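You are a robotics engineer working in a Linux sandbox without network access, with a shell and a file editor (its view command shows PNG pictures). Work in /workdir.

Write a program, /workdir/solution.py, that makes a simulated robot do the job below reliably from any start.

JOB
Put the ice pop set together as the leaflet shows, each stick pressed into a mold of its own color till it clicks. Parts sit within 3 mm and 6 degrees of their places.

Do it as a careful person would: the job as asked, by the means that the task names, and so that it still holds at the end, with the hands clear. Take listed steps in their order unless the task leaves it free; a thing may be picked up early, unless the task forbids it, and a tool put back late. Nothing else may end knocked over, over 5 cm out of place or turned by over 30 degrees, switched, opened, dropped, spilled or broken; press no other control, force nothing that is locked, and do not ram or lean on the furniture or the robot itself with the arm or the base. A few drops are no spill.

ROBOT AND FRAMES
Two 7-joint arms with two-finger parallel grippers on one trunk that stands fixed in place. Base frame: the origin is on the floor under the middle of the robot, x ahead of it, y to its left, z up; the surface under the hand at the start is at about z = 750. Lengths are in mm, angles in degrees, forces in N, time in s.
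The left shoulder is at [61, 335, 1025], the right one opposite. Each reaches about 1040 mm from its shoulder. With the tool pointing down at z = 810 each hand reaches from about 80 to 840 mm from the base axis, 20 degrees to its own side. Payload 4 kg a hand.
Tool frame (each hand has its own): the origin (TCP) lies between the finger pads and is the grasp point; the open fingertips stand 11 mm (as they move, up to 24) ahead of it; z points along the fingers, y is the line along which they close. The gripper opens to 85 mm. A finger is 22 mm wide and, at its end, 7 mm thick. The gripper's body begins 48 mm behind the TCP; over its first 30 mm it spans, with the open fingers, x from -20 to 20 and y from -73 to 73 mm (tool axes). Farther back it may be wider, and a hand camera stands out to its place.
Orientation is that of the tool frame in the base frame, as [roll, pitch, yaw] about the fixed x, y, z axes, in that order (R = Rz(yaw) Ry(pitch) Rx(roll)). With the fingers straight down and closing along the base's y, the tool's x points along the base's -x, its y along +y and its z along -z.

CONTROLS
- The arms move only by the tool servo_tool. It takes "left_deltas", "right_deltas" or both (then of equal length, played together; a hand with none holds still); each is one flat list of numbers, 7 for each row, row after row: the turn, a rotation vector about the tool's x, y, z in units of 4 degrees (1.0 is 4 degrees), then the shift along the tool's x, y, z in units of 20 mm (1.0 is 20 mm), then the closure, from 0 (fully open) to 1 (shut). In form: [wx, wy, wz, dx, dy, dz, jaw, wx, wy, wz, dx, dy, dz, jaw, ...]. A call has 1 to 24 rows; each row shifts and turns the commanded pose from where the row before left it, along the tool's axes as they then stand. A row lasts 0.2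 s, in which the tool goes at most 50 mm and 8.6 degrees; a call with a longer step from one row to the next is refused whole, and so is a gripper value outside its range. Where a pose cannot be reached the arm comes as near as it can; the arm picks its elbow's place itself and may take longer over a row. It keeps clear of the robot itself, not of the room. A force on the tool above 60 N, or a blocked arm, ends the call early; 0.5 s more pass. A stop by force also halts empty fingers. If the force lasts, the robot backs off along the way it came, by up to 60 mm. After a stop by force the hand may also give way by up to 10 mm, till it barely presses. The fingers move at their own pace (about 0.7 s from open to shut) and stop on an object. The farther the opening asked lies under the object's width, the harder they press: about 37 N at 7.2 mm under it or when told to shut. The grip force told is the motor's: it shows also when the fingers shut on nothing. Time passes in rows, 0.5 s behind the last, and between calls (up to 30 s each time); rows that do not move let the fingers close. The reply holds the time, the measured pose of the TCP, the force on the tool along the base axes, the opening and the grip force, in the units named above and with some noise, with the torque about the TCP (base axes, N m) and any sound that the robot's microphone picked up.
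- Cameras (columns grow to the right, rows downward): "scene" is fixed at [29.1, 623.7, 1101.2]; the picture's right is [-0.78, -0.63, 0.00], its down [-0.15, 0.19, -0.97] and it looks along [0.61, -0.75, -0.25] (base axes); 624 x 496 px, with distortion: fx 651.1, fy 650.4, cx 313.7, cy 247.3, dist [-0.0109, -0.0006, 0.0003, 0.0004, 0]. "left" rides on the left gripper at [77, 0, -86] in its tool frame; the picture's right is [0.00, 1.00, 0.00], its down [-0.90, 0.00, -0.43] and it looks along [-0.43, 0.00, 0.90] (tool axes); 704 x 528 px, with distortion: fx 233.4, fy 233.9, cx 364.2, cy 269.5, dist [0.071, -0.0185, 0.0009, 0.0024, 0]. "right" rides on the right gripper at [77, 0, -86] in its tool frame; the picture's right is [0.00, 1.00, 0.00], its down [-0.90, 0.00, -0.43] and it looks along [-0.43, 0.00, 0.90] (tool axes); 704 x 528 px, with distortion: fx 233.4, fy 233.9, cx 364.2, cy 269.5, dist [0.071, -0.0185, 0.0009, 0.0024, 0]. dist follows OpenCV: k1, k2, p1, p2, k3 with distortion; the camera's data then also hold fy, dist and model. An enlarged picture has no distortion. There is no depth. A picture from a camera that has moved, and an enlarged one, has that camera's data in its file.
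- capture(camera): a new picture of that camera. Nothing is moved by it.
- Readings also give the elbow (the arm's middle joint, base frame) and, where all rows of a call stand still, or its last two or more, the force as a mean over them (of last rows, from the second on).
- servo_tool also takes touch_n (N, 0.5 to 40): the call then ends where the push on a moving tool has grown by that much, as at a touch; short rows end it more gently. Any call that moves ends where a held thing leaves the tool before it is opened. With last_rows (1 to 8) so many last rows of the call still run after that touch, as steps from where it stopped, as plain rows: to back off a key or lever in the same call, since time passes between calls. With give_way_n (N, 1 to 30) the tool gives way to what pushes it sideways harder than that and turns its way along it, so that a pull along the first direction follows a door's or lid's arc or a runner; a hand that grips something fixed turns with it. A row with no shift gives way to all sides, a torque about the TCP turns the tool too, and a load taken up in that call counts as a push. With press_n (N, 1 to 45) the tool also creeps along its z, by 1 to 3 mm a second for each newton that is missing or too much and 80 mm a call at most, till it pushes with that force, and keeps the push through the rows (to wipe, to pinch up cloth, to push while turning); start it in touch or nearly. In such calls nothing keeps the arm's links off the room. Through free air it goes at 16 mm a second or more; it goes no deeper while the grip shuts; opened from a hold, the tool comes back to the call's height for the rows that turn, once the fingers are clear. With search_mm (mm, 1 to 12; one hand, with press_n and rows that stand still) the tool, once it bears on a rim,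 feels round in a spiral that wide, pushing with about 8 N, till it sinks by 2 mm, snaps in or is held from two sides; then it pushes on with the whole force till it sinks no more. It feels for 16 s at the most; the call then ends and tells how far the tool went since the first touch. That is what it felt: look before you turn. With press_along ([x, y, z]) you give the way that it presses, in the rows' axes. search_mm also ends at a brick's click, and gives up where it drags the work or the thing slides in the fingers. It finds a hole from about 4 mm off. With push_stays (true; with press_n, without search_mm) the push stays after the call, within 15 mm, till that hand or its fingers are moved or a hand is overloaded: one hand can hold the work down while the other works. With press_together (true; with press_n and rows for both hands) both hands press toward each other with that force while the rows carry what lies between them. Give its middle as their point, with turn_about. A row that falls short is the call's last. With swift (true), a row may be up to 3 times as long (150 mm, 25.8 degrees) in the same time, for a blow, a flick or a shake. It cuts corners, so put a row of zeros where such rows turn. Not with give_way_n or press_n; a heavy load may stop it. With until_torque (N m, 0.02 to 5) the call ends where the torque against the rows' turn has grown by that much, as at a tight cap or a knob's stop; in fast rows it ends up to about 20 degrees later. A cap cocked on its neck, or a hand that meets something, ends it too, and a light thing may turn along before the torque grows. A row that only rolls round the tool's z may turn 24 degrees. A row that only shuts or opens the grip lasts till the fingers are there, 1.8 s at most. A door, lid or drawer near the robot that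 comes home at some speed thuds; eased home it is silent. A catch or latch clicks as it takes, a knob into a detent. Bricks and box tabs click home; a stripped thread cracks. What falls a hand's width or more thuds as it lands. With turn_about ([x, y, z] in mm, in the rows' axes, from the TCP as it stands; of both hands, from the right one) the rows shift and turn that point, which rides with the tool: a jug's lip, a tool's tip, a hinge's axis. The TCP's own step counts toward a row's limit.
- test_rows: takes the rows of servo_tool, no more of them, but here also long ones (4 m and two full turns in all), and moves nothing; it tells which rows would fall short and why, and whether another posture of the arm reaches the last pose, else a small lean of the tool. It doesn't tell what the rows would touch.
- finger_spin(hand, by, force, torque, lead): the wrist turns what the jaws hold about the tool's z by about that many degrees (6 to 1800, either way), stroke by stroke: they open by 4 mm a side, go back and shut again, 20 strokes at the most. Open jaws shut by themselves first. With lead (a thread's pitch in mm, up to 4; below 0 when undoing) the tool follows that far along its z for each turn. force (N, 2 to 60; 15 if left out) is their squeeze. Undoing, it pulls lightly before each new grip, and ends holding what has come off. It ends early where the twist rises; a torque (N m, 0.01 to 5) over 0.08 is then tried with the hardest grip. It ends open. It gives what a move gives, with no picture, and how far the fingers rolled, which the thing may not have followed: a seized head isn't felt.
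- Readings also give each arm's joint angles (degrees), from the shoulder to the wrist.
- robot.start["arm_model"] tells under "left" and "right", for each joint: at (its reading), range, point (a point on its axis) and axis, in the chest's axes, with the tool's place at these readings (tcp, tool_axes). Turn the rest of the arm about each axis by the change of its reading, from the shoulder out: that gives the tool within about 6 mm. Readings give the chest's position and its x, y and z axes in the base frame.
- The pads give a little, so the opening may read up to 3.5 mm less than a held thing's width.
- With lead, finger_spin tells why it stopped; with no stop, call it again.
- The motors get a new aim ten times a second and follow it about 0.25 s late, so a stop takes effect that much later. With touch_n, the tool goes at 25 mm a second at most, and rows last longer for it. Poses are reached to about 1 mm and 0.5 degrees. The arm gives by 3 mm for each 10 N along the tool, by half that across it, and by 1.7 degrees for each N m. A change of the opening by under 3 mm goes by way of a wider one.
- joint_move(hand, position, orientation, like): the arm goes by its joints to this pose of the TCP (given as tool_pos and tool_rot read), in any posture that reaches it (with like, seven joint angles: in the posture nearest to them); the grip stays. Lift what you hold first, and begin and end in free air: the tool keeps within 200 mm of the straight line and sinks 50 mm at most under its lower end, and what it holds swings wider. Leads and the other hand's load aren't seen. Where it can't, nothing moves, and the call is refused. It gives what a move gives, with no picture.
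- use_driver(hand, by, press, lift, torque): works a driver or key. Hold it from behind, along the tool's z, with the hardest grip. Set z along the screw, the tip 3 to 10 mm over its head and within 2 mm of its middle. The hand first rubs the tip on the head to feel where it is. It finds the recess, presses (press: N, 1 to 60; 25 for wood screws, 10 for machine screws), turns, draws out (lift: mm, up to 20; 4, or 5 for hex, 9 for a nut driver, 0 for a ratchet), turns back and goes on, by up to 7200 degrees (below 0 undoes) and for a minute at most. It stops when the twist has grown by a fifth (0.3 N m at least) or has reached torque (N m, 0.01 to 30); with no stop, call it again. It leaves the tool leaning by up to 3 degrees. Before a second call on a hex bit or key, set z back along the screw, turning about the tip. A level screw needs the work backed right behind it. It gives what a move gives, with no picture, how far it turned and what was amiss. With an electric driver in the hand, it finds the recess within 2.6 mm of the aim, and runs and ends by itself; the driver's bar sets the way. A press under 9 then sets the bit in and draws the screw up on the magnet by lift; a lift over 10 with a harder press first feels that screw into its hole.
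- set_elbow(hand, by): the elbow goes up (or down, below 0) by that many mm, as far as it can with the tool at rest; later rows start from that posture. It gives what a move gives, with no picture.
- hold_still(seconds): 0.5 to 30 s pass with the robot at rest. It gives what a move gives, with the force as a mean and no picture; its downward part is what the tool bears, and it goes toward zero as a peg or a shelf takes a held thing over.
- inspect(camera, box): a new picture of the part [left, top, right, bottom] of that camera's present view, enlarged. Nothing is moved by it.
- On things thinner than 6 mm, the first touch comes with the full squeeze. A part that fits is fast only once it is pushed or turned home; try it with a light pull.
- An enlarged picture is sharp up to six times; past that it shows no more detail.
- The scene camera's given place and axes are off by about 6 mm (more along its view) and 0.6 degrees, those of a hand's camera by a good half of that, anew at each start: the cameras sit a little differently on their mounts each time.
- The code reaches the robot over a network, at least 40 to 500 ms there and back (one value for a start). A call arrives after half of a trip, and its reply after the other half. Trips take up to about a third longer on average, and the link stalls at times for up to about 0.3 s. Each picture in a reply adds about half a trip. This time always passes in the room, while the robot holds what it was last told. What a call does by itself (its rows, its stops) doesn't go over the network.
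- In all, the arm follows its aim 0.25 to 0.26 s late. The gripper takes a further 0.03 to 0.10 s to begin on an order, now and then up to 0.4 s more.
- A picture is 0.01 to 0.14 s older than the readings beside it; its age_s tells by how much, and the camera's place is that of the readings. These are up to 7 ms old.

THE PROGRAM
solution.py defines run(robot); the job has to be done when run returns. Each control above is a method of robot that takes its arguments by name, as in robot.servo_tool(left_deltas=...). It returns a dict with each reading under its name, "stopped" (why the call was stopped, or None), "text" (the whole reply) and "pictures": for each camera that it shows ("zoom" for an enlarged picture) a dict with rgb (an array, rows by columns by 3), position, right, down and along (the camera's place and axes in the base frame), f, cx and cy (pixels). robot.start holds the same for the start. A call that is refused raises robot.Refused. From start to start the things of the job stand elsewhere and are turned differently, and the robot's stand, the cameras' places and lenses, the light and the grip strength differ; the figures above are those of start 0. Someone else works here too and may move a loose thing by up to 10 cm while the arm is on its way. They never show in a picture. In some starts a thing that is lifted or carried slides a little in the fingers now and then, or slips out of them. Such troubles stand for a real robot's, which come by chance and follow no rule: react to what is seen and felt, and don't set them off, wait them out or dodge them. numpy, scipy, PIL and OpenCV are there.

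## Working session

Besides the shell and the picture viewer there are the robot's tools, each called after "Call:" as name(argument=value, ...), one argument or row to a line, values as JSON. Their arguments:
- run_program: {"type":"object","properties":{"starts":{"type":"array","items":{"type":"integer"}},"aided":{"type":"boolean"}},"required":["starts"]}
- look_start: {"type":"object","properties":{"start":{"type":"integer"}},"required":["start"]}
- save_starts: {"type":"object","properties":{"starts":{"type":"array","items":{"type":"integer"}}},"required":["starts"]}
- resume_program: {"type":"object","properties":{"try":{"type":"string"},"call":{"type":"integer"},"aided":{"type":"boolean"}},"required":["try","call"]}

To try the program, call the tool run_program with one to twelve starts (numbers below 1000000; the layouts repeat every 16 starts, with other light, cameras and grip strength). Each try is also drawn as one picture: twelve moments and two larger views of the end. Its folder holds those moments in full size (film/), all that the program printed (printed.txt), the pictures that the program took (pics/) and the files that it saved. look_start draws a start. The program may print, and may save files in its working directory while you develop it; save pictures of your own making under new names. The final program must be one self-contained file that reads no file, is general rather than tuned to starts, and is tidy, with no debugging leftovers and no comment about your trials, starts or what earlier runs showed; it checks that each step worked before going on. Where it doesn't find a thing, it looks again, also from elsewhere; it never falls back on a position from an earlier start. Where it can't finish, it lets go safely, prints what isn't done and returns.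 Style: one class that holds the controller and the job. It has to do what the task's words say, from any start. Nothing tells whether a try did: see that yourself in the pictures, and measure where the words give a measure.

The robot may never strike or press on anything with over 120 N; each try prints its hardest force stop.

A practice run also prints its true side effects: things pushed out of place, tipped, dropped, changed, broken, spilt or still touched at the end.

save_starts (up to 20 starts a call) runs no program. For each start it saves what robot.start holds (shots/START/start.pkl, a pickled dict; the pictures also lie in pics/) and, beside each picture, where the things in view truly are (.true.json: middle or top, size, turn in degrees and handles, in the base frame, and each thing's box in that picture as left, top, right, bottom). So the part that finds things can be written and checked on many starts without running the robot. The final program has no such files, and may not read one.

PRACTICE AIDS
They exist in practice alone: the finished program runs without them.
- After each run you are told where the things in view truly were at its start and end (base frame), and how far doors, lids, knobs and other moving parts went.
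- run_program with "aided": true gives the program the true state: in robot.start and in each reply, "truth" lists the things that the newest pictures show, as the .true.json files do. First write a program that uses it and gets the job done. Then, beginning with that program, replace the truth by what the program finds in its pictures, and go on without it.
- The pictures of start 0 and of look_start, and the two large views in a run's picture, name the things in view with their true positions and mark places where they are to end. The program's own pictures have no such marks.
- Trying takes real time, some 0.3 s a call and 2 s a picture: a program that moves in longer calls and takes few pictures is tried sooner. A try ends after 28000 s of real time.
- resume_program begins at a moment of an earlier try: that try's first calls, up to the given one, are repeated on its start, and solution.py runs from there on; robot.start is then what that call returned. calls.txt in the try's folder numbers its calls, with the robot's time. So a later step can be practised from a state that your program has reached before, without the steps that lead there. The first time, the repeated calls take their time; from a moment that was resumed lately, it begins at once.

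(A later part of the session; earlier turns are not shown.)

```bash
cd /workdir; sed -n 1,360p src/c_job.py
```

```text
# ------------------------------------------------------------------------------ the job

STEPS = ('leg', 'plate', 'mold', 'stick')
# How far above its seat each part is clear of what takes it, and the push that seats it.
ENTRY = {'leg': 20, 'plate': 14, 'mold': 70, 'stick': 50}
PUSH = {'leg': 10, 'plate': 10, 'mold': 6, 'stick': 15}
# Lower than this above its seat a stick binds in its mold and would lift it.
BINDING = 28
# The tilts in which each part rests on the table, and the radius of a view that holds it.
RESTS = {'leg': [(90, -90)], 'plate': [(0,)], 'mold': [(0,), (86, -86)], 'stick': [(104, -104)]}
SIZE = {'leg': 65, 'plate': 125, 'mold': 65, 'stick': 65}
OTHER = {'left': 'right', 'right': 'left'}
HALF_TURNS = pose(rotation=turn('z', (0, 180)))
HEADINGS = range(0, 360, 45)


class Trouble(Exception):
    """A step did not go as planned."""


class Assembler:
    """Finds the parts with the hand cameras and fits them, one hand working at a time."""

    def __init__(self, robot):
        self.robot, self.reading = robot, robot.start
        chest = pose(self.reading['chest position'], np.transpose(self.reading['chest axes']))
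        self.arms = {hand: read_arm(robot.start['arm_model'][hand], chest) for hand in SIDES}
        self.mounts = dict.fromkeys(SIDES, MOUNT)
        self.closure = dict.fromkeys(SIDES, 0)
        self.random = np.random.default_rng(0)
        self.parked, self.held, self.setbacks, self.clicked = set(), None, 0, False
        self.board, self.table, self.fixtures, self.parts, self.places = None, 870, [], [], []
        self.ground = skin([box((780, 1100), (-500, 500), (1030, 1040))], 10)

    # ---- readings

    def tool(self, hand):
        return pose(self.reading[f'{hand}_tool_pos'], turn('xyz', self.reading[f'{hand}_tool_rot']))

    def joints(self, hand):
        return np.array(self.reading[f'{hand}_joint angles'])

    def opening(self, hand):
        return np.float64(self.reading[f'{hand}_gripper_width'])

    def holds(self, hand):
        return self.held is not None and self.held.hand == hand

    # ---- free room

    def room(self, things, middle=None):
        """The terrain with these things in it: all of it roughly, or finely round a middle."""
        points = np.vstack([self.ground] + [apply(thing.pose, surface(thing.kind, 1.6))
                                            for thing in things])
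        if middle is None:
            return terrain(points, (500, 0), 900, 4, [8], self.table)
        return terrain(points, middle, 130, 1, CROWDING, self.table)

    def others(self, thing):
        return [other for other in self.parts if other is not thing]

    def lying(self):
        return self.others(self.held and self.held.thing)

    def outer_points(self, hand):
        """Points on a hand and on what it holds, in the tool's frame."""
        points = [HAND_POINTS, thinned(opened(FINGER_POINTS, self.opening(hand)), 8)]
        if self.holds(hand):
            points.append(apply(inv(self.held.grasp), surface(self.held.thing.kind, 8)))
        return np.vstack(points)

    def aloft(self, hand, tool):
        """A tool pose, raised until the hand and its load are above all the parts."""
        tops = [body[..., 2].max() for body in bodies(self.lying()) + self.fixtures]
        lowest = apply(tool, self.outer_points(hand))[:, 2].min()
        return raised(tool, max(max(tops, default=self.table) + 22 - lowest, 0))

    # ---- motion

    def servo(self, hand, rows, **options):
        for first in range(0, len(rows), 24):
            deltas = [float(value) for row in rows[first:first + 24]
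                      for value in (*row[:3] / 4, *row[3:] / 20, self.closure[hand])]
            self.reading = self.robot.servo_tool(**{f'{hand}_deltas': deltas}, **options)
            self.clicked |= bool(re.search('heard:.*(snap|click)', self.reading['text']))
            if self.reading['stopped']:
                break
        self.check_hold(hand)

    def check_hold(self, hand):
        if self.holds(hand) and self.opening(hand) < self.held.width / 2:
            raise Trouble(f'the {name(self.held.thing)} slipped out')

    def slide(self, hand, goal, step, **options):
        """Goes straight to a pose, so many mm a row, and tells how far above it the tool ends."""
        way = difference(self.tool(hand), goal)
        count = int(max(norm(way[3:]) / step, norm(way[:3]) / 5)) + 1
        poses = motion(np.linspace(0 * way, way, count + 1))
        self.servo(hand, [difference(*pair) for pair in zip(poses, poses[1:])], **options)
        return self.tool(hand)[2, 3] - goal[2, 3]

    def grip(self, hand, opening):
        closure = float(np.clip(1 - opening / 85, 0, 1))
        if closure != self.closure[hand]:
            self.closure[hand] = closure
            self.servo(hand, [np.zeros(6)])

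    def rise(self, hand):
        """Draws a hand straight up, gently at first, until it is above all the parts."""
        goal = self.aloft(hand, self.tool(hand))
        if goal[2, 3] > self.tool(hand)[2, 3] + 30:
            self.slide(hand, raised(self.tool(hand), 22), 6)
        if goal[2, 3] > self.tool(hand)[2, 3] + 3 and self.slide(hand, goal, 22) < -15:
            raise Trouble(f'the {hand} hand could not rise')

    def hop(self, hand, goal, angles=None):
        """One move by the joints, by default in the posture that the arm is in."""
        try:
            self.reading = self.robot.joint_move(
                hand=hand, position=goal[:3, 3].tolist(),
                orientation=Rotation.from_matrix(goal[:3, :3]).as_euler('xyz', degrees=True).tolist(),
                like=(self.joints(hand) if angles is None else angles).tolist())
        except self.robot.Refused as refusal:
            raise Trouble(f'the {hand} arm cannot go there: {refusal}') from None
        self.check_hold(hand)
        if self.reading['stopped']:
            raise Trouble(f"the {hand} arm was stopped: {self.reading['stopped']}")

    def swing(self, hand, end, goal=None):
        """Turns the joints evenly to some angles, in pieces over which the tool keeps fairly straight."""
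        start = self.joints(hand)
        tools = forward(self.arms[hand], np.linspace(start, end, 21))[0]
        track = tools[:, :3, 3]
        if (norm(track - np.linspace(track[0], track[-1], 21), axis=1).max() < 150
                and track[:, 2].min() > track[[0, -1], 2].min() - 35):
            before = self.reading
            try:
                return self.hop(hand, tools[-1] if goal is None else goal, end)
            except Trouble:
                if self.reading is not before or abs(end - start).max() < 25:
                    raise
        self.swing(hand, (start + end) / 2)
        self.swing(hand, end, goal)

    def links(self, hand, angles):
        """The tool's poses and points along the arm, from the shoulder out, for rows of joint angles."""
        tools, joints = forward(self.arms[hand], angles)
        chain = [joints[:, 1], joints[:, 3], joints[:, 5], tools[:, :3, 3]]
        return tools, np.hstack([np.linspace(*pair, 5, axis=1) for pair in zip(chain, chain[1:])])

    def ways(self, hand, start, end):
        """Lists of postures by which the arm passes all things and the other arm, direct ones first."""
        land, points = self.room(self.lying()), self.outer_points(hand)
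        barred = np.vstack([self.links(OTHER[hand], self.joints(OTHER[hand])[None])[1][0],
                            self.robot.start['pictures']['scene']['position']])

        def clearances(first, last):
            tools, arm = self.links(hand, np.linspace(first, last, int(abs(last - first).max() / 2) + 2))
            return np.array([headroom(land, apply(tools, points))[8] - 12,
                             headroom(land, arm[:, 4:10])[8] - 90,
                             norm(arm[:, :, None] - barred, axis=-1).min((1, 2)) - 190,
                             arm[:, 10:, 0].min(1) - 165, 660 - abs(tools[:, 1, 3]),
                             (tools[:, 0, 3] - 270) if self.holds(hand) else tools[:, 0, 3]])

        least = np.minimum(np.minimum(clearances(start, start), clearances(end, end)) - 3, 0)[:, :1]
        limits = self.arms[hand].limits + [[12], [-12]]
        for spread in np.linspace(0, 45, 120):
            via = np.clip((start + end) / 2 + spread * self.random.normal(size=7), *limits)
            way = [via, end] if spread else [end]
            if all((clearances(*pair) > least).all() for pair in zip([start] + way, way)):
                yield way

    def travel(self, hand, goals, then=None):
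        """Takes a hand to the handiest of some poses, in a posture that also suits the pose after it."""
        self.parked.discard(hand)
        start, goals = self.joints(hand), np.reshape(goals, (-1, 4, 4))
        angles, strain = postures(self.arms[hand], goals)
        if then is not None:
            strain = np.maximum(strain, np.minimum(postures(self.arms[hand], then[None])[1], 50))
        cost = strain + abs(angles - start).max(-1) / 50
        for _ in range(5):
            index = np.unravel_index(cost.argmin(), cost.shape)
            for way in self.ways(hand, start, angles[index]) if np.isfinite(cost[index]) else ():
                LOG('travel', hand, len(way), angles[index].round(), round(cost[index], 1))
                for via in way[:-1]:
                    self.swing(hand, via)
                return self.swing(hand, way[-1], goals[index[0]])
            cost[abs(angles - angles[index]).max(-1) < 25] = np.inf
        raise Trouble(f'the {hand} arm has no free way')

    def park(self, hand):
        """Takes a hand aside, to where its camera overlooks the other's work."""
        if hand not in self.parked:
            eye = np.array((350, 560 * SIDES[hand], 1170))
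            self.travel(hand, [aimed(eye, (520, 150 * SIDES[hand], 750), heading) for heading in HEADINGS])
            self.parked.add(hand)

    # ---- looking

    def look(self, hand, target, radius):
        """An enlarged picture of what lies within a radius of the target."""
        camera, tool = self.robot.start['pictures'][hand], self.tool(hand)
        view = Record(hand=hand, tool=tool, pose=tool @ self.mounts[hand], f=camera['f'],
                      centre=np.array((camera['cx'], camera['cy'])),
                      hands=hand_solids(tool, self.opening(hand))[:-len(WRIST)]
                      + hand_solids(self.tool(OTHER[hand]), self.opening(OTHER[hand])))
        size = np.array(camera['rgb'].shape[1::-1])
        middle, depth = project(view, np.array(target))
        half = size / 2 * np.clip(2 * radius * view.f / depth / size[1], 1 / 6, 1)
        middle = np.clip(middle, half, size - half)
        frame = np.r_[middle - half, middle + half].astype(int)
        reply = self.robot.inspect(camera=hand, box=frame.tolist())
        picture = reply['pictures']['zoom']
        view.f, view.centre = picture['f'], np.array((picture['cx'], picture['cy']))
        view.maps = colour_maps(picture['rgb'])
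        KEEP(self, view, picture, reply)
        return view

    def look_from(self, hand, eye, target, radius, headings=HEADINGS):
        self.park(OTHER[hand])
        self.grip(hand, 85)
        self.travel(hand, [aimed(np.array(eye), target, heading) for heading in headings])
        return self.look(hand, target, radius)

    def look_with_both(self, target, radius):
        return [self.look(hand, target, radius) for hand in SIDES]

    def sights(self, thing, views):
        """Some views, each with the cover of all that may hide a part there."""
        return [(view, cover(view, self.fixtures + bodies(self.others(thing)))) for view in views]

    def find_board(self):
        """Finds the foot and the plate, and on them measures how the cameras sit on the hands."""
        for shift in (0, 60, -60):
            views = [self.look_from(hand, (x + shift, 130 * side, 1150), (560 + x / 8, 50 * side, 770), 330)
                     for hand, side in SIDES.items() for x in (580, 380)[::side]]
            plate = find_white('plate', views, 776, [])
            foot = find_white('foot', views, 775, bodies([plate]))
            mounts = dict(self.mounts)
            if calibrate(views, [foot, plate], mounts) > .6:
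                break
        else:
            raise Trouble('the foot and the plate are not to be seen')
        self.mounts, self.parts = mounts, [foot, plate]
        self.lay_out(foot)
        middle = apply(foot.pose, np.array([(0, 70, 0)]))[0]
        for hand, side in list(SIDES.items())[::-1]:
            for x, y, z, heading in ((-110, 0, 250, 210), (-30, -40, 250, 290), (-10, 30, 230, 370)):
                views.append(self.look_from(hand, middle + (x, y * side, z), middle, 150,
                                            [(heading + by) * side for by in (-20, 0, 20)]))
            views.append(self.look(OTHER[hand], middle, 170))
        agreement = calibrate(views, [foot, plate], self.mounts)
        LOG('calibrated', agreement, foot.pose[:3, 3], plate.pose[:3, 3], [m[:3, 3] for m in self.mounts.values()])
        if agreement < .5:
            raise Trouble('the cameras could not be measured')
        self.lay_out(foot)

    def lay_out(self, foot):
        """Sets the board, its fixtures and the leaflet round the foot."""
        foot.seated = True
        self.board, self.table = foot.pose, foot.pose[2, 3] - 25
        self.fixtures = [apply(self.board, body) for body in FIXTURES]
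        self.ground = apply(self.board, np.vstack([skin([BOARD[1:], PAGE], 2), skin(FIXTURES, 1.6)]))

    def read_leaflet(self):
        """Lists the places to be filled, with the colours that the leaflet gives them."""
        page = self.board @ LEAFLET
        panel = apply(page, np.array([(124, 72, 0)]))[0]
        for hand, offset in (('left', (-300, 120, 230)), ('right', (-280, 0, 220)), ('right', (-200, -80, 280))):
            layout = read_panel(self.look_from(hand, panel + offset, panel, 110), page)
            if layout:
                break
        else:
            raise Trouble('the leaflet could not be read')

        def place(kind, colour, base, position, yaw=0, rank=0):
            self.places.append(Record(kind=kind, colour=colour, base=base, thing=None, rank=rank,
                                      offset=pose(position, turn('z', yaw))))
            return self.places[-1]

        foot = Record(thing=self.parts[0])
        for at in SOCKETS:
            place('leg', 'blue', foot, (*at, 35), 90)
        plate = place('plate', 'white', foot, (0, 0, 77))
        for at, colour in zip(HOLES, layout):
            mold = place('mold', colour, plate, (*at, -35), rank=at[0] != 0)
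            place('stick', colour, mold, (0, 0, 41), rank=at[1] < 0)
        self.places.sort(key=lambda place: (STEPS.index(place.kind), place.rank))

    def seat(self, place):
        """The pose that a part is to have in a place."""
        base = place.base
        return (base.thing.pose if base.thing else self.seat(base)) @ place.offset

    def nearest_seat(self, thing, place):
        """Of the two ways round in which a part can sit in a place, the one nearer to its pose."""
        return max(self.seat(place) @ HALF_TURNS, key=lambda frame: frame[:3, 0] @ thing.pose[:3, 0])

    def within(self, thing, place, height=3.5):
        """Whether a part stands true in a place of its own, at most so high above the seat."""
        error = difference(self.nearest_seat(thing, place), thing.pose)
        return ((thing.kind, thing.colour) == (place.kind, place.colour)
                and norm(error[:3]) < 6 and norm(error[3:5]) < 3.5 and -3.5 < error[5] < height)

    def entered(self, thing, place):
        return self.within(thing, place, BINDING if thing.kind == 'stick' else ENTRY[thing.kind] / 2)

    def settle(self, thing, place):
        """Counts a part as fitted, with its frame turned the way that its place's is."""
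        thing.pose = thing.pose @ inv(self.nearest_seat(thing, place)) @ self.seat(place)
        thing.seated, place.thing = True, thing

    def missing(self):
        wanted = [(place.kind, place.colour) for place in self.places]
        for thing in self.parts[1:]:
            wanted.remove((thing.kind, thing.colour))
        return wanted

    def survey(self):
        """Looks over the whole table: checks the known parts and seeks the others."""
        middle = self.board[:3, 3]
        for attempt in range(3):
            views = []
            for hand in sorted(SIDES, key=self.parked.__contains__):
                for x, y in ((350, 80), (620, 70), (610, 270), (340, 270), (340, 450), (580, 460)):
                    eye = np.array((x, y * SIDES[hand] + middle[1] / 3, self.table + 335))
                    target = (middle[0] + (x - 480) * .45, eye[1] * .9, self.table + 20)
                    eye += self.random.uniform(-1, 1, 3) * (35, 35, 10) * (attempt + self.setbacks > 0)
                    views.append(self.look_from(hand, eye, target, 270))
            self.update(views)
            if not self.missing():
                break
        LOG('survey', self.missing())

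    def update(self, views):
        """Brings the list of parts into agreement with some views."""
        for thing in self.parts:
            sights = showing(self.sights(thing, views), thing.pose[:3, 3])
            thing.fit = refine(thing, sights, SEATED if thing.seated else FREE) if sights else 0
            LOG('check', thing.colour, thing.kind, thing.seated, round(thing.fit, 2), ERR(thing))
        foot, *others = self.parts
        self.parts = [foot] + [thing for thing in others if thing.fit > (.35 if thing.seated else .7)]
        if foot.fit < .55:
            moved = find_white('foot', views, self.table + 25, [])
            if refine(moved, self.sights(foot, views), SEATED) > foot.fit + .1:
                foot.pose = moved.pose
        for place in self.places:
            if place.thing and not (any(place.thing is thing for thing in self.parts)
                                    and self.within(place.thing, place)):
                place.thing.seated, place.thing = False, None
        for height in (26, 14, 45, 102) if ('plate', 'white') in self.missing() else ():
            plate = find_white('plate', views, self.table + height, [])
            if refine(plate, self.sights(plate, views), FREE) > .6:
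                self.parts.append(plate)
                break
        x, y, _ = self.board[:3, 3]
        bounds = [(200, y - 640, self.table + 4), (x + 245, y + 640, self.table + 160)]
        for least_fit in (.8, .7, .6):
```

```bash
cd /workdir; sed -n 361,720p src/c_job.py
```

```text
            if self.missing():
                for thing in find_coloured(views, self.fixtures, self.parts, self.missing(), bounds, least_fit):
                    self.parts.append(thing)
                    LOG('found', thing.colour, thing.kind, round(thing.fit, 2), ERR(thing))
        for place, thing in product(self.places, self.parts):
            if not place.thing and place.base.thing and place.kind != 'stick' and self.within(thing, place):
                self.settle(thing, place)

    # ---- planning

    def strain(self, hand, tools, lift=110):
        """The least strain with which an arm reaches each pose and the one a lift above it."""
        low, high = (postures(self.arms[hand], raised(tools, height))[1] for height in (0, lift))
        return np.maximum(low, high).min(1)

    def picks(self, thing, others, hands=tuple(SIDES)):
        """The ways to take a part from among other things, cheapest first."""
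        middle = thing.pose[:3, 3]
        grasp, width, cost, fitting = grasps(thing.kind)
        tools = thing.pose @ grasp
        keep = np.flatnonzero(tools[:, 2, 2] < -.45)
        keep = keep[headroom(self.room(others + [thing]), apply(tools[keep], HAND_POINTS))[8] > 3]
        near = self.room(others, middle)
        keep = keep[np.isfinite(crowding(near, tools[keep], width[keep]))]
        points = apply(thing.pose, surface(thing.kind, 1.6))
        own = terrain(points, middle, 130, 1, [1], 0)
        buried = ((near.maps[1] > own.maps[1] + 4) & cv2.erode(own.maps[1], np.ones((5, 5))).astype(bool)).sum()
        openings = width[keep] + np.array([[14], [7]])
        tight = np.array([crowding(near, tools[keep], opening) + crowding(own, tools[keep], opening) + price
                          for opening, price in zip(openings, (0, .6))])
        costs = cost[keep] + tight.min(0) + 2 * (1 + tools[keep, 2, 2]) + 20 * (buried > 25)
        costs += self.random.random(len(keep)) * min(self.setbacks, 4)
        openings = np.choose(tight.argmin(0), openings)[np.isfinite(costs)]
        keep, costs = keep[np.isfinite(costs)], costs[np.isfinite(costs)]
        plans = [Record(thing=thing, hand=hand, grasp=grasp[index], width=width[index], opening=opening,
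                        fitting=fitting[index], cost=total + .4 * (hand in self.parked))
                 for hand in hands
                 for index, opening, total in zip(keep, openings, costs + self.strain(hand, tools[keep]))
                 if np.isfinite(total)]
        return sorted(plans, key=lambda plan: plan.cost)

    def placing(self, picks, targets, place=None, extra=0):
        """The cheapest of some picks that can also set the part at one of some poses, or None."""
        if not picks:
            return None
        others = self.others(picks[0].thing)
        land, near = self.room(others), self.room(others, targets[0, :3, 3])
        hands, openings, costs = map(np.array, zip(*((pick.hand, pick.width + 8, pick.cost) for pick in picks)))
        tools = targets[:, None] @ np.array([pick.grasp for pick in picks])
        costs = costs + np.reshape(extra, (-1, 1)) + np.where(tools[..., 2, 2] < .05, 0, np.inf)
        for row, total in zip(tools, costs):
            for hand in SIDES:
                mine = np.flatnonzero((hands == hand) & np.isfinite(total))
                total[mine] += np.where(headroom(land, apply(row[mine], HAND_POINTS))[8] > 3, 0, np.inf)
                mine = mine[np.isfinite(total[mine])]
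                total[mine] += crowding(near, row[mine], openings[mine]) / 2
                mine = mine[np.isfinite(total[mine])]
                total[mine] += self.strain(hand, row[mine])
        target, pick = np.unravel_index(costs.argmin(), costs.shape)
        if np.isinf(costs[target, pick]):
            return None
        return Record(**{**vars(picks[pick]), 'cost': costs[target, pick], 'target': targets[target], 'place': place})

    def plan_fitting(self, picks, place):
        """A plan to put a part straight into its place; a mold may be let go a little above it."""
        picks, plans = [pick for pick in picks if pick.fitting][:150], []
        if picks and self.entered(picks[0].thing, place):
            return self.placing(picks, self.nearest_seat(picks[0].thing, place)[None], place, -20)
        for drop in (0, 12, 23) if picks and place.kind == 'mold' else (0,):
            plans.append(self.placing(picks, raised(self.seat(place), drop) @ HALF_TURNS, place, drop / 10))
            if plans[-1] and plans[-1].cost < picks[0].cost + 3:
                break
        return cheapest(plans)

    def plan_staging(self, picks, place=None):
        """A plan to lay a part on the free table before the board, handy for its place if one is given."""
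        if not picks:
            return None
        thing = picks[0].thing
        others, points = self.others(thing), surface(thing.kind, 3)
        spots = apply(self.board, np.array(list(product(range(-350, 351, 50), (-165, -225), [-25]))))
        disc = skin([solid((2, *[norm(points, axis=1).max() + 20] * 2))], 8)
        spots = spots[headroom(self.room(others), spots[:, None] + disc)[8] > 0]
        plans = []
        for attempt, spot in enumerate(self.random.permutation(np.tile(spots, (24, 1)))[:24]):
            tilts = RESTS[thing.kind][attempt % len(RESTS[thing.kind])]
            rests = turn('x', tilts) if attempt < 18 else thing.pose[None, :3, :3]
            yaws = turn('z', self.random.uniform(0, 90) + np.arange(0, 360, 90))
            rests = (yaws[:, None] @ rests).reshape(-1, 3, 3)
            lowest = (points @ rests.swapaxes(1, 2))[..., 2].min(1)
            targets = pose(spot - np.outer(lowest, (0, 0, 1)), rests)
            plan = self.placing(picks[:60], targets, extra=5 * (attempt >= 18))
            if plan and place:
                sequel = self.plan_fitting(self.picks(part(thing.kind, thing.colour, plan.target), others), place)
                plan.cost += sequel.cost if sequel else 30
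            plans += [plan] if plan else []
            if len(plans) > 3 and cheapest(plans).cost < picks[0].cost + 10:
                break
        return cheapest(plans)

    def hinders(self, thing):
        """Whether a loose part lies where another is to go, or where the rack would shut it in."""
        free = [place for place in self.places if not place.thing]
        if any(self.entered(thing, place) for place in free):
            return False
        points = apply(thing.pose, surface(thing.kind, 3))
        for place in free:
            local, size = apply(inv(self.seat(place)), points), surface(place.kind, 8).max(0) + 3
            if ((abs(local[:, :2]) < size[:2]).all(1) & (local[:, 2] > -size[2])).any():
                return True
        rack = [part(place.kind, place.colour, self.seat(place)) for place in free
                if STEPS.index(place.kind) < STEPS.index(thing.kind)]
        return (thing.kind in STEPS[2:] and rack and (abs(difference(self.parts[0].pose, thing.pose)[3:5]) < (220, 130)).all()
                and not any(pick.cost < 12 for pick in self.picks(thing, self.parts[:1] + rack)))

    def plan_for(self, due):
        """A plan to fill one of some places, or to make that easier by laying a part elsewhere."""
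        loose = [thing for thing in self.parts if not thing.seated]
        wanted = [(thing, place) for thing, place in product(loose, due)
                  if (thing.kind, thing.colour) == (place.kind, place.colour)]
        wanted = [pair for pair in wanted if self.entered(*pair)] or wanted
        wanted = [(self.picks(thing, self.others(thing)), thing, place) for thing, place in wanted]
        wanted.sort(key=lambda entry: entry[0][0].cost if entry[0] else np.inf)
        plan = None
        for picks, _, place in wanted:
            if picks and not (plan and plan.cost < picks[0].cost + 1):
                plan = cheapest([plan, self.plan_fitting(picks, place)])
        if plan and plan.cost < 10:
            return plan
        detours = []
        for picks, _, place in wanted:
            detours.append(self.plan_staging(picks, place))
            if detours[-1] and detours[-1].cost < 18:
                return plan if plan and plan.cost < detours[-1].cost else detours[-1]
        for thing in loose:
            if not thing.moved and any(0 < norm(thing.pose[:3, 3] - other.pose[:3, 3]) < 120 for _, other, _ in wanted):
                detour = self.plan_staging(self.picks(thing, self.others(thing)))
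                if detour and detour.cost < 18:
                    return detour
        return plan or cheapest(detours)

    def next_plan(self):
        """What to do next, or None if nothing is left that can be done."""
        for thing in self.parts:
            if not thing.seated and self.hinders(thing):
                plan = self.plan_staging(self.picks(thing, self.others(thing)))
                if plan:
                    return plan
        free = [place for place in self.places if not place.thing]
        for rank in (False, True):
            plan = self.plan_for([place for place in free if (place.kind, place.rank) == (free[0].kind, rank)])
            if plan:
                return plan
        return None

    # ---- handling

    def fetch(self, plan):
        """Takes hold of a part, after a last look at it."""
        hand, thing = plan.hand, plan.thing
        self.park(OTHER[hand])
        self.grip(hand, plan.opening)
        self.travel(hand, self.aloft(hand, thing.pose @ plan.grasp), then=thing.pose @ plan.grasp)
        before = thing.pose
        fit = refine(thing, self.sights(thing, [self.look(hand, before[:3, 3], SIZE[thing.kind] + 20)]), LEVEL)
        LOG('before grasp', round(fit, 2), difference(before, thing.pose), ERR(thing))
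        if fit < .55 or norm(difference(before, thing.pose)) > 7:
            raise Trouble(f'the {name(thing)} is no longer where it was')
        goal = thing.pose @ plan.grasp
        room = headroom(self.room(self.parts), apply(goal, self.outer_points(hand)))[8]
        self.hop(hand, raised(goal, max(10 - room, 15)))
        short = self.slide(hand, goal, 5, touch_n=6)
        LOG('down', round(short, 1), difference(goal, self.tool(hand)))
        if short > 3:
            raise Trouble(f'the {hand} hand met something on its way down')
        plan.grasp = plan.grasp @ pose(np.array((1, 0, 1)) * difference(goal, self.tool(hand))[3:])
        self.grip(hand, 0)
        LOG('width', self.opening(hand), plan.width)
        if not -4 < self.opening(hand) - plan.width < 3:
            self.grip(hand, plan.opening)
            raise Trouble(f'the {hand} hand missed the {name(thing)}')
        self.held = plan

    def regard(self, plan):
        """Measures how the part now lies in the hand, and where the part that takes it is."""
        thing, tool, base = plan.thing, self.tool(plan.hand), plan.place and plan.place.base.thing
        thing.pose = tool @ inv(plan.grasp)
        views = self.look_with_both((2 * thing.pose + plan.target)[:3, 3] / 3, SIZE[thing.kind] + 20)
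        sights = self.sights(thing, views)
        fit = refine(thing, sights, GRIPPED, tool[:3, :3])
        if fit < .75 and thing.kind != 'plate':
            slides = np.array(list(product([0], range(-30, 31, 5), [0], range(-15, 16, 3), [0], range(-15, 16, 3))))
            frames = tool @ motion(slides) @ inv(plan.grasp)
            costs = misfit(thing.kind, frames, [(view, misfit_map(view, covered, thing.colour, thing.pose[:3, 3]))
                                                for view, covered in sights])
            slid = part(thing.kind, thing.colour, frames[(costs + norm(slides, axis=1) / 80).argmin()])
            better = refine(slid, sights, GRIPPED, tool[:3, :3])
            if better > fit + .05:
                fit, thing.pose = better, slid.pose
        LOG('in hand', round(fit, 2), difference(inv(thing.pose) @ tool, plan.grasp), ERR(thing))
        if fit < .4:
            raise Trouble(f'the {name(thing)} does not lie in the hand as it should')
        plan.grasp = inv(thing.pose) @ tool
        if base:
            before = base.pose
            fit = refine(base, self.sights(base, views), NUDGED)
            LOG('base', round(fit, 2), difference(before, base.pose), ERR(base))
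            if fit < .35:
                raise Trouble(f'the {name(base)} is no longer where it was')
            plan.target = base.pose @ inv(before) @ plan.target

    def press_home(self, plan):
        """Lowers the held part into its place; tells whether it got there, and a stick with a click."""
        hand, kind, goal = plan.hand, plan.thing.kind, plan.target @ plan.grasp
        drop = plan.target[2, 3] - self.seat(plan.place)[2, 3]
        gentle = raised(goal, {'mold': 12, 'stick': BINDING}.get(kind, 99))
        if gentle[2, 3] < self.tool(hand)[2, 3] and self.slide(hand, gentle, 5, touch_n=5) > 3:
            LOG('early touch', difference(goal, self.tool(hand)), self.reading[f'{hand}_wrist_force'])
            return False
        beyond, self.clicked = 8 if kind == 'stick' else 0 if drop > 1 else 3, False
        left = self.slide(hand, raised(goal, -beyond), 2.5, touch_n=PUSH[kind]) - beyond
        LOG('press', round(left, 1), (self.tool(hand) - goal)[:3, 3], self.reading[f'{hand}_wrist_force'], self.clicked)
        if not self.clicked and (left > 2 or kind == 'stick'):
            self.servo(hand, [np.zeros(6)] * 3, press_n=PUSH[kind] + 7, search_mm=3,
                       press_along=(-self.tool(hand)[2, :3]).tolist())
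            left = self.tool(hand)[2, 3] - goal[2, 3]
            LOG('search', round(left, 1), (self.tool(hand) - goal)[:3, 3], self.reading[f'{hand}_wrist_force'], self.clicked)
        return self.clicked or left < (1 if kind == 'stick' else 2.5)

    def deliver(self, plan):
        """Carries the held part to its place or its spot on the table and lets go of it there."""
        hand, thing, place = plan.hand, plan.thing, plan.place
        drop = plan.target[2, 3] - self.seat(place)[2, 3] if place else 0
        entry = ENTRY[thing.kind] - drop + 5 if place else 15
        home = place and self.entered(thing, place) and self.press_home(plan)
        for attempt in range(4):
            if home or self.bound(plan):
                break
            if attempt:
                self.slide(hand, raised(plan.target @ plan.grasp, entry + 5), 6)
            else:
                self.rise(hand)
                self.travel(hand, self.aloft(hand, plan.target @ plan.grasp), then=plan.target @ plan.grasp)
            self.hop(hand, raised(plan.target @ plan.grasp, entry + 12))
            self.regard(plan)
            self.hop(hand, raised(plan.target @ plan.grasp, entry))
            home = self.press_home(plan) if place else self.set_down(plan)
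        if not home:
            raise Trouble(f'the {name(thing)} does not go in')
        self.release(plan)
        thing.pose, thing.moved = raised(plan.target, -drop), True
        self.rise(hand)
        if place:
            views = self.look_with_both(thing.pose[:3, 3], SIZE[thing.kind])
            fit = refine(thing, self.sights(thing, views), SEATED)
            LOG('placed', round(fit, 2), difference(self.nearest_seat(thing, place), thing.pose), ERR(thing))
            self.settle(thing, place)
            if fit < .35 or not self.within(thing, place):
                raise Trouble(f'the {name(thing)} may not sit in its place')

    def set_down(self, plan):
        return self.slide(plan.hand, raised(plan.target @ plan.grasp, -1), 4, touch_n=3) < 8

    def bound(self, plan):
        """Whether the held part is a stick that binds in its mold."""
        plan.thing.pose = self.tool(plan.hand) @ inv(plan.grasp)
        return plan.thing.kind == 'stick' and plan.place and self.entered(plan.thing, plan.place)

    def release(self, plan):
        self.held = None
        self.grip(plan.hand, plan.width + 8)

    def recover(self):
        """Lays down what is still held and draws the hands up."""
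        for _ in range(3):
            plan = self.held
            if plan and self.opening(plan.hand) > plan.width / 2 and not self.bound(plan):
                try:
                    self.rise(plan.hand)
                    self.held = self.plan_staging([plan]) or plan
                    if self.held is not plan:
                        self.deliver(self.held)
                except Trouble as trouble:
                    print(trouble)
        plan = self.held
        if plan:
            self.held, tool = None, self.tool(plan.hand)
            if self.opening(plan.hand) > plan.width / 2:
                self.slide(plan.hand, raised(tool, self.table - tool[2, 3]), 4, touch_n=3)
            self.parts = self.others(plan.thing)
            self.release(plan)
        for hand in SIDES:
            self.rise(hand)

    # ---- the whole job

    def build(self):
        """Fits part after part, with a new survey after any trouble and once more at the end."""
        surveyed = False
        for _ in range(80):
            try:
                if not surveyed:
                    self.recover()
                    self.survey()
                plan = self.next_plan()
                if plan is None and not surveyed or self.setbacks > 8:
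                    return
                surveyed = plan is not None
                if plan:
                    LOG('PLAN', plan.thing.colour, plan.thing.kind, plan.thing.pose[:3, 3], plan.hand, plan.width, plan.opening, round(plan.cost, 1), plan.grasp[:3, 2], plan.target[:3, 3], bool(plan.place), self.reading['time'])
                    self.fetch(plan)
                    self.deliver(plan)
                    self.setbacks *= not plan.place
            except Trouble as trouble:
                print(f'{trouble}; looking again')
                surveyed = False
                self.setbacks += 1

    def run(self):
        try:
            self.find_board()
            self.read_leaflet()
            self.build()
            self.recover()
            for hand in SIDES:
                self.park(hand)
        except Trouble as trouble:
            print(f'Stopped: {trouble}.')
        undone = [name(place) for place in self.places if not place.thing]
        if undone or not self.places:
            print('Not done:', ', '.join(undone) or 'the whole set')
        else:
            print('The set is put together.')


def name(thing):
    return f'{thing.colour} {thing.kind}'


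def cheapest(plans):
    return min(filter(None, plans), key=lambda plan: plan.cost, default=None)


def run(robot):
    Assembler(robot).run()
```

```bash
cd /workdir; cat src/z_dev.py build.sh sub.py dev2.py lg.sh t6.py t7.py t10.py; ls runs
```

```text
# ---- development hooks
import pickle as _pickle, time as _time
np.set_printoptions(suppress=True, linewidth=200, precision=1)
_S = Record(shots=[], truth=[], log=None, me=None, t0=_time.time())
def LOG(*a):
    if _S.log is None: _S.log = open('log.txt', 'w')
    t = _S.me.reading['time'] if _S.me else 0
    print(f'{t:.0f} #{len(_S.shots)}', *[round(float(x), 2) if isinstance(x, (float, np.floating)) else x for x in a], file=_S.log, flush=True)
def KEEP(self, view, picture, reply):
    _S.me = self
    new = reply.get('truth') or []
    _S.truth = new + (_S.truth if len(_S.truth) < 200 else _S.truth[:200])
    with open('shots.bin', 'ab') as f:
        _pickle.dump(dict(png=cv2.imencode('.png', picture['rgb'])[1], f=view.f, cx=view.centre[0], cy=view.centre[1], hand=view.hand, tool=view.tool, opening=self.opening(view.hand), hands=[b.astype('f4') for b in view.hands], truth=new,
            mount=self.mounts[view.hand], time=self.reading['time'], board=self.board, parts=[(t.kind, t.colour, t.pose.copy(), t.seated) for t in self.parts],
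            joints={h: self.joints(h) for h in SIDES}), f)
    _S.shots.append(0)
def ERR(thing):
    for t in _S.truth:
        if thing.kind in t['name'] and (thing.colour in t['name'] or thing.kind == 'foot') and norm(thing.pose[:3, 3] - t['centre']) < 15:
            return f"err {thing.pose[:3, 3] - t['centre']} tilt {np.degrees(np.arccos(np.clip(thing.pose[2, 2], -1, 1))):.0f}/{t['tilt']}"
    return f'at {thing.pose[:3, 3]}'
_print = print
def print(*a, **k):
    if 'file' not in k: LOG('PRINT', *a)
    _print(*a, **k)
class _Proxy:
    def __init__(s, r): s._r = r; s.start = r.start; s.Refused = r.Refused
    def __getattr__(s, n):
        f = getattr(s._r, n)
        def g(**k):
            try: r = f(**k)
            except s.Refused as e: LOG('REFUSED', n, e); raise
            extra = [l[:230] for l in r['text'].split('\n') if l and not l.startswith(('time', 'left_', 'right_', 'chest', 'right joints', 'left joints')) and 'changed by as much as was asked' not in l]
            if extra and n != 'inspect': LOG('  >', n, extra)
            return r
        return g
def run(robot):
    a = Assembler(_Proxy(robot)); _S.me = a
    a.run()
    import resource
    LOG('END wall', round(_time.time() - _S.t0), 'cpu', round(_time.process_time()), 'MB', resource.getrusage(resource.RUSAGE_SELF).ru_maxrss // 1024)
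cd /workdir; cat src/a_geometry.py src/b_vision.py src/c_job.py src/z_dev.py > solution.py; python3 -m py_compile solution.py && echo built
def sub(p, pairs):
    p='/workdir/'+p;s=open(p).read()
    for a,b in pairs:
        assert s.count(a)==1,(p,s.count(a),a)
        s=s.replace(a,b)
    open(p,'w').write(s)
def swap(p, start, end, new):
    p='/workdir/'+p;s=open(p).read();assert s.count(start)==1,(start,s.count(start));i=s.index(start);j=s.index(end,i+1)
    open(p,'w').write(s[:i]+new+s[j:])
import pickle,sys,time,glob
exec(''.join(open(f'/workdir/src/{n}.py').read() for n in ('a_geometry','b_vision','c_job')))
np.set_printoptions(suppress=True,linewidth=200,precision=1)
ERR=lambda t:''
def shots(run,maps=False):
    out=[]
    with open(f'/workdir/runs/{run}/shots.bin','rb') as f:
        while True:
            try: out.append(pickle.load(f))
            except EOFError: return out
def rgb(p): return cv2.imdecode(p['png'],1)
def view(p,mount=None):
    im=rgb(p);return Record(hand=p['hand'],tool=p['tool'],hands=p['hands'] if 'hands' in p else hand_solids(p['tool'],np.float64(p['opening']))[:-len(WRIST)],pose=p['tool']@(p['mount'] if mount is None else mount),f=p['f'],centre=np.array([p['cx'],p['cy']]),maps=colour_maps(im),rgb=im,truth=p['truth'])
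def things(p):
    o=[]
    for k,c,T,s in p['parts']: o.append(part(k,c,T));o[-1].seated=s
    return o
def draw(v,things,cov=None):
    im=v.rgb.copy()
    for t in things:
        p,_=outline(v,t);u,_=project(v,p)
        for a in u:
            if abs(a).max()<3000: cv2.circle(im,tuple((a*16).astype(int)),14,(255,0,255),-1,cv2.LINE_AA,4)
    c=np.zeros((528,704,3),'u1');c[:min(528,im.shape[0]),:min(704,im.shape[1])]=im[:528,:704];return c
def show(ims,cols=3,sc=.7,name='v/m.png'):
    ims=list(ims);cols=min(cols,len(ims));ims+=[ims[0]*0]*(-len(ims)%cols)
    M=np.vstack([np.hstack(ims[i:i+cols]) for i in range(0,len(ims),cols)]);cv2.imwrite('/workdir/'+name,cv2.resize(M,None,fx=sc,fy=sc,interpolation=cv2.INTER_AREA)[...,::-1])
def pp(T): return str(T[:3,3].round(1))+str(Rotation.from_matrix(T[:3,:3]).as_euler('ZXZ' if abs(T[2,2])<.99 else 'ZXY',degrees=True).round(1))
def agent(run,i):
    """an Assembler in the state of picture i of a run"""
    global read_panel
    p=shots(run)[i];start=int(run.split('start')[1].split('_')[0])
    r=pickle.load(open(f'/workdir/shots/{start%16}/start.pkl','rb'))
    a=Assembler(Record(start=r,Refused=KeyError));a.reading=dict(r)
    for h in SIDES:
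        a.reading[f'{h}_joint angles']=p['joints'][h];T=forward(a.arms[h],p['joints'][h][None])[0][0]
        a.reading[f'{h}_tool_pos']=T[:3,3];a.reading[f'{h}_tool_rot']=Rotation.from_matrix(T[:3,:3]).as_euler('xyz',degrees=True)
    a.parts=things(p)
    if a.parts:
        a.lay_out(a.parts[0]);keep=read_panel
        a.look_from=lambda *x:None;read_panel=lambda *x:['red','green','yellow','red','green','yellow'];a.read_leaflet();read_panel=keep;del a.look_from
        for pl in a.places:
            for t in a.parts[1:]:
                if t.seated and not pl.thing and pl.base.thing and t.kind==pl.kind and norm(a.seat(pl)[:3,3]-t.pose[:3,3])<8: pl.thing=t
    return a
if __name__=='__main__':
    S=shots(sys.argv[1]);show([draw(view(S[int(i)]),things(S[int(i)])) for i in sys.argv[2:]])
# lg.sh RUN PATTERN BEFORE AFTER
grep -v '^[0-9]* #[0-9]* \(red\|green\|yellow\|blue\) \[' runs/$1/log.txt | grep -v ' check .* 0\.[89]' | grep -v 'travel .* 1 \[' | grep -B${3:-6} -A${4:-3} "$2" | cut -c1-${5:-190}
# offline: plan the rest of a job from the state at a picture:  t6.py RUN INDEX
from dev2 import *
def play(a,quiet=False):
    out=[]
    for i in range(30):
        t=time.time();p=a.next_plan()
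        if not p: break
        T=p.thing.pose@p.grasp;U=p.target@p.grasp
        if not quiet: print(p.thing.colour,p.thing.kind,p.thing.pose[:3,3].round(),p.hand,p.width,p.opening-p.width,'cost',round(p.cost,1),'tilt',np.degrees(np.arccos([-T[2,2],-U[2,2]])).round(),p.target[:3,3].round(),'' if p.place else 'STAGE',round(time.time()-t,1))
        a.parked={h for h in SIDES if h!=p.hand}
        p.thing.pose=a.seat(p.place) if p.place else p.target;p.thing.moved=True
        if p.place: a.settle(p.thing,p.place)
    print('left:',[(x.colour,x.kind) for x in a.places if not x.thing])
if __name__=='__main__':
    a=agent(sys.argv[1],int(sys.argv[2]))
    if a.missing():
        S=shots(sys.argv[1]);i=int(sys.argv[2]);a.update([view(p) for p in S[i-11:i+1]])
    play(a)
# first-survey detection benchmark: t7.py RUN...
import dev2
from dev2 import *
if '-v' in sys.argv: dev2.LOG=print
def first(run):
    S=shots(run);i=next(k for k,p in enumerate(S) if len(p['parts'])>2)-1 if any(len(p['parts'])>2 for p in S) else len(S)-1
    return S,i
def truth(S):
    out=[]
    for p in S[::-1]:
        for t in p['truth']:
            if not any(t['name']==o['name'] and norm(np.subtract(t['centre'],o['centre']))<8 for o in out): out.append(t)
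    return out
def errs(parts,TR):
    E=[]
    for x in parts:
        t=min((t for t in TR if x.kind in t['name'] and (x.colour in t['name'] or x.kind=='foot')),key=lambda t:norm(t['centre']-x.pose[:3,3]))
        E.append((x,x.pose[:3,3]-t['centre'],np.degrees(np.arccos(np.clip(x.pose[2,2],-1,1)))-t['tilt']))
    return E
if __name__=='__main__':
  N=int(next((a[2:] for a in sys.argv if a.startswith('-n')),12))
  for run in sys.argv[1:]:
    if run[0]=='-':continue
    S,i=first(run);a=agent(run,i);V=[view(p) for p in S[i-N+1:i+1]];t=time.time();a.update(V)
    E=errs(a.parts[2:],truth(S[:i+1]));e=np.array([x[1] for x in E])
    print(run,'n',len(E),'mean',np.median(e,0),'max',abs(e).max(0),'minfit %.2f'%min(x.fit for x in a.parts),'t %.0f'%(time.time()-t),[(name(x),'%.2f'%x.fit,d.round(1),round(tl)) for x,d,tl in E if norm(d)>2.8 or abs(tl)>4 or x.fit<.8])
# in-hand benchmark
import re
from t7 import *
wrap=lambda a:(a+90)%180-90
for run in sys.argv[1:]:
    S=shots(run);o=[];a=agent(run,20)
    for l in open(f'runs/{run}/log.txt'):
        w=l.split();n=int(w[1][1:])
        if w[2]=='PLAN': kind=w[4];hand=re.search(r'(left|right) ',l).group(1)
        if w[2]=='in':
            a.parts=things(S[n-1]);V=[view(p) for p in S[n-2:n]];tool=next(v.tool for v in V if v.hand==hand)
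            th=min((t for t in a.parts if t.kind==kind),key=lambda t:norm(t.pose[:3,3]-tool[:3,3]))
            TR=[t for p in S[n-2:n] for t in p['truth'] if kind in t['name'] and th.colour in t['name']]
            fit=find_held(th,a.sights(th,V),tool)
            t=min(TR,key=lambda t:norm(t['centre']-th.pose[:3,3]));e=th.pose[:3,3]-t['centre']
            ey=wrap(np.degrees(np.arctan2(th.pose[1,0],th.pose[0,0]))-t['yaw']) if t['tilt']<10 else 0;et=np.degrees(np.arccos(th.pose[2,2]))-t['tilt']
            if fit<.8 or norm(e)>2 or abs(ey)>1.7 or abs(et)>2: o.append(f'#{n} {kind} {fit:.2f} {e} yaw {ey:.1f} tilt {et:.0f}')
    print(run,*o,sep='\n  ')
002_start0
003_start0
004_start0
005_start0
006_start0
007_start0
008_start0
008_start14
008_start7
009_start3
009_start7
010_start3
010_start7
011_start0
011_start1
011_start2
011_start4
011_start5
011_start6
011_start8
011_start9
```

```bash
cd /workdir; cat t8.py t9.py; grep -c . runs/011_start*/log.txt; for r in 0 1 2 5 6 8 9; do echo == $r; grep 'PRINT\|REFUSED\|END\|leant' runs/011_start$r/log.txt | cut -c1-200; done
```

```text
# calibration experiments
import dev2
from t7 import *
R0={k:[r.copy() for r in v] for k,v in RIMS.items()}
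for run in sys.argv[1:]:
    S,i=first(run);a=agent(run,i);TR=truth(S[:i+1]);P=things(S[i+1]);o=[]
    C=[view(p) for p in S[:i-12]];V=[view(p) for p in S[i-11:i+1]]
    for dz,sc in ((0,0),(-1,0),(-2,0),(0,-.5)):
        for k in RIMS:
            RIMS[k]=[r+(0,0,dz) for r in R0[k]];r=RIMS[k][0];RIMS[k][0]=r*np.r_[1+sc/r[:,:2].max(0),1]
        M={h:next(p['mount'] for p in S[i-11:] if p['hand']==h) for h in SIDES};W=things(S[i])[:2]
        for w,z in zip(W,(775,776)): w.pose=pose((*w.pose[:2,3],z),w.pose[:3,:3])
        for v in C: v.pose=v.tool@M[v.hand]
        ag=calibrate(C,W,M)
        for v in V: v.pose=v.tool@M[v.hand]
        Q=[part(t.kind,t.colour,t.pose) for t in P[2:] if t.kind=='mold' and t.pose[2,2]>.9]
        for q in Q: refine(q,showing(a.sights(q,V),q.pose[:3,3]),FREE,reaches=(3,2,1.5,1,1))
        e=np.array([x[1] for x in errs(Q,TR)]);o.append(f'{ag:.3f} z{W[0].pose[2,3]:.1f} {np.median(e,0)}')
    print(run,' | '.join(o))
import re
from t7 import *
wrap=lambda a:(a+90)%180-90
for run in sys.argv[1:]:
    S=shots(run);o=[];plan=None
    for l in open(f'runs/{run}/log.txt'):
        w=l.split();n=int(w[1][1:])
        if w[2]=='PLAN': plan=l;kind=w[4];width=re.search(r'(left|right) ([\d.]+)',l).group(2);rec=[]
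        if plan and kind in('mold','stick') and 'True' in plan and (w[2] in('in','placed')):
            P=S[min(n,len(S)-1)];tool=S[n-1]['tool']
            tgt=np.array(re.findall(r'\[([^\]]*)\]',plan)[2].split(),float)
            TR=[t for p in S[n-2:n] for t in p['truth'] if kind in t['name'] and norm(np.subtract(t['centre'],tgt)[:2])<25]
            if not TR: continue
            est=min((t for t in things(P) if t.kind==kind),key=lambda t:norm((t.pose[:3,3]-tgt)[:2]))
            ey=np.degrees(np.arctan2(est.pose[1,0],est.pose[0,0]))
            rec.append(f"{wrap(TR[-1]['yaw']+90):.0f}"+(f"/{wrap(ey+90):.0f}" if w[2]=='placed' else ''))
            if w[2]=='placed': o.append(f"{kind[0]}{width[:2]} "+'>'.join(rec))
    print(run,' | '.join(o))
runs/011_start0/log.txt:312
runs/011_start1/log.txt:274
runs/011_start2/log.txt:312
runs/011_start4/log.txt:9
runs/011_start5/log.txt:397
runs/011_start6/log.txt:325
runs/011_start8/log.txt:453
runs/011_start9/log.txt:308
== 0
249 #37 PRINT the blue leg is no longer where it was; looking again
972 #134 PRINT The set is put together.
972 #134 END wall 1555 cpu 121 MB 237
== 1
608 #78 REFUSED joint_move it found no way there; nothing moved
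642 #83 REFUSED joint_move it found no way there; nothing moved
647 #83 REFUSED joint_move it found no way there; nothing moved
904 #117 PRINT The set is put together.
904 #117 END wall 1604 cpu 102 MB 239
== 2
763 #99 REFUSED joint_move it found no way there; nothing moved
763 #99 REFUSED joint_move it found no way there; nothing moved
774 #99 REFUSED joint_move it found no way there; nothing moved
774 #99 REFUSED joint_move it found no way there; nothing moved
774 #99 REFUSED joint_move it found no way there; nothing moved
774 #99 PRINT the right arm cannot go there: it found no way there; nothing moved; looking again
774 #99 REFUSED joint_move it found no way there; nothing moved
774 #99 REFUSED joint_move it found no way there; nothing moved
962 #130 PRINT The set is put together.
962 #130 END wall 1542 cpu 110 MB 238
== 5
472 #66 REFUSED joint_move it found no way there; nothing moved
564 #76 REFUSED joint_move it found no way there; nothing moved
701 #89 REFUSED joint_move it found no way there; nothing moved
705 #89 PRINT the red stick slipped out; looking again
830 #106 PRINT the right arm has no free way; looking again
1016 #129 PRINT the red stick does not lie in the hand as it should; looking again
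1027 #131 PRINT the red stick does not lie in the hand as it should
1037 #133 PRINT the red stick does not lie in the hand as it should
1049 #135 PRINT the red stick does not lie in the hand as it should
1237 #166 PRINT The set is put together.
1237 #166 END wall 1969 cpu 141 MB 240
== 6
524 #71 REFUSED joint_move it found no way there; nothing moved
624 #79 REFUSED joint_move it found no way there; nothing moved
668 #84 REFUSED joint_move it found no way there; nothing moved
672 #84 REFUSED joint_move it found no way there; nothing moved
674 #84 REFUSED joint_move it found no way there; nothing moved
674 #84 PRINT the left arm cannot go there: it found no way there; nothing moved; looking again
674 #84 REFUSED joint_move it found no way there; nothing moved
1126 #136 PRINT The set is put together.
1126 #136 END wall 1700 cpu 120 MB 233
== 8
552 #76 REFUSED joint_move it found no way there; nothing moved
565 #78 PRINT the yellow stick does not lie in the hand as it should; looking again
581 #80   > joint_move ['the left wrist leant on something, up to 25 N']
584 #80   > servo_tool ['the left wrist leant on something, up to 28 N']
586 #80   > servo_tool ['the left wrist leant on something, up to 18 N']
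587 #80   > joint_move ['the left wrist leant on something, up to 19 N']
588 #82   > joint_move ['the left wrist leant on something, up to 21 N']
590 #82   > servo_tool ['the left wrist leant on something, up to 22 N']
591 #82   > servo_tool ['the left wrist leant on something, up to 14 N']
593 #82   > joint_move ['the left wrist leant on something, up to 12 N']
594 #84   > joint_move ['the left wrist leant on something, up to 18 N']
596 #84   > servo_tool ['the left wrist leant on something, up to 22 N']
597 #84   > servo_tool ['the left wrist leant on something, up to 15 N']
598 #84   > joint_move ['the left wrist leant on something, up to 15 N']
599 #86   > joint_move ['the left wrist leant on something, up to 14 N']
601 #86   > servo_tool ['the left wrist leant on something, up to 19 N']
602 #86 PRINT the yellow stick does not go in
613 #86 REFUSED joint_move it found no way there; nothing moved
700 #101 PRINT the blue leg is no longer where it was; looking again
830 #119 REFUSED joint_move it found no way there; nothing moved
833 #119 REFUSED joint_move it found no way there; nothing moved
1039 #140 PRINT the yellow stick slipped out; looking again
1123 #153 PRINT the yellow stick slipped out; looking again
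1322 #185 PRINT The set is put together.
1322 #185 END wall 2121 cpu 159 MB 240
== 9
757 #89 REFUSED joint_move it found no way there; nothing moved
853 #97 REFUSED joint_move it found no way there; nothing moved
1055 #113 REFUSED joint_move it found no way there; nothing moved
1157 #129 PRINT The set is put together.
1157 #129 END wall 1852 cpu 135 MB 238
```

View /workdir/start0/pics/000_scene.png

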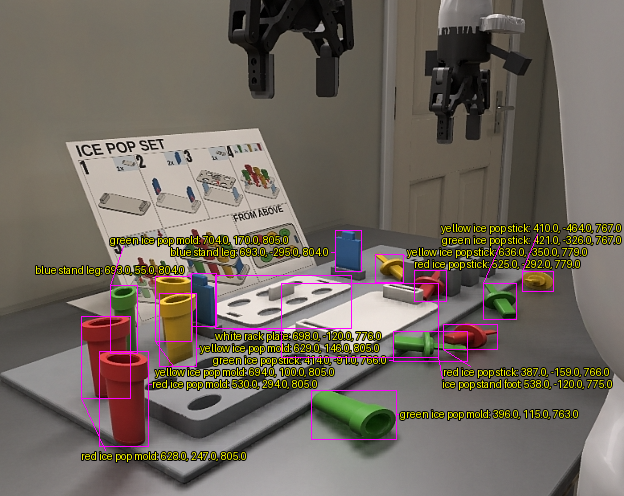

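```bash
cd /workdir; ls runs/011_start2; grep -n -B8 -A6 'REFUSED' runs/011_start2/log.txt | cut -c1-200 | head -60; awk '$0 ~ /7[67][0-9]\./' runs/011_start2/calls.txt | cut -c1-300 | head -30
```

```text
calls.txt
film
film.png
log.txt
pics
printed.txt
shots.bin
solution.py
220-732 #96 press -0.3 [ 1.2  2.1 -0.3] [-3.5, -1.1, 12.7] True
221-737 #98 placed 0.89 [-0.   0.4  0.3  1.1 -1.9  0.4] err [-0.9 -0.1  0.4] tilt 0/0
222-737 #98 PLAN green stick [ 752.1 -190.5  780.5] right 12.2 26.2 6.0 [0.  1.  0.3] [362.7 -20.  767.4] False 736.9
223-744 #98 travel right 2 [ 16.  63.  32.  22. 151. -97.  13.] 6.3
224-754 #99 before grasp 0.96 [ 0.  -0.  -0.   0.7 -0.1  0.2] err [-0.4 -0.   1.5] tilt 104/104
225-758 #99 down 0.2 [ 0.1  0.1  0.3 -0.4  1.  -0.2]
226-760 #99 width 11.8 12.2
227-763 #99 travel right 1 [  42.   20.    0.   97.   -1.   63. -104.] 3.4
228:763 #99 REFUSED joint_move it found no way there; nothing moved
229:763 #99 REFUSED joint_move it found no way there; nothing moved
230:774 #99 REFUSED joint_move it found no way there; nothing moved
231:774 #99 REFUSED joint_move it found no way there; nothing moved
232:774 #99 REFUSED joint_move it found no way there; nothing moved
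233-774 #99 PRINT the right arm cannot go there: it found no way there; nothing moved; looking again
234-774 #99 travel right 1 [ 37.  18.   0.  99.  -1.  63. -60.] 1.7
235:774 #99 REFUSED joint_move it found no way there; nothing moved
236:774 #99 REFUSED joint_move it found no way there; nothing moved
237-784 #101 in hand 0.96 [-0.  -0.6 -0.2 -0.6 -0.1  0.8] err [-1.   0.5  0.7] tilt 103/104
238-794 #101 travel right 1 [  92.   20.   27.  111.   40.   52. -145.] 2.6
239-800 #102 travel right 1 [ 40.  43.   0.  57.  19.  77. -89.] 1.2
240-804 #103 travel right 1 [ 22.  36.  15.  68.  -4.  72. -99.] 0.5
241-806 #104 travel right 1 [ 102.   22.   87.  111.   -9.   52. -147.] 3.0
242-812 #105 travel right 1 [  71.   -7.   95.  111.  -11.   55. -151.] 1.7
371 761.0 s servo_tool
372 763.0 s servo_tool
373 765.8 s joint_move
374 768.0 s joint_move
375 773.5 s joint_move
376 777.1 s joint_move
377 779.0 s joint_move
```

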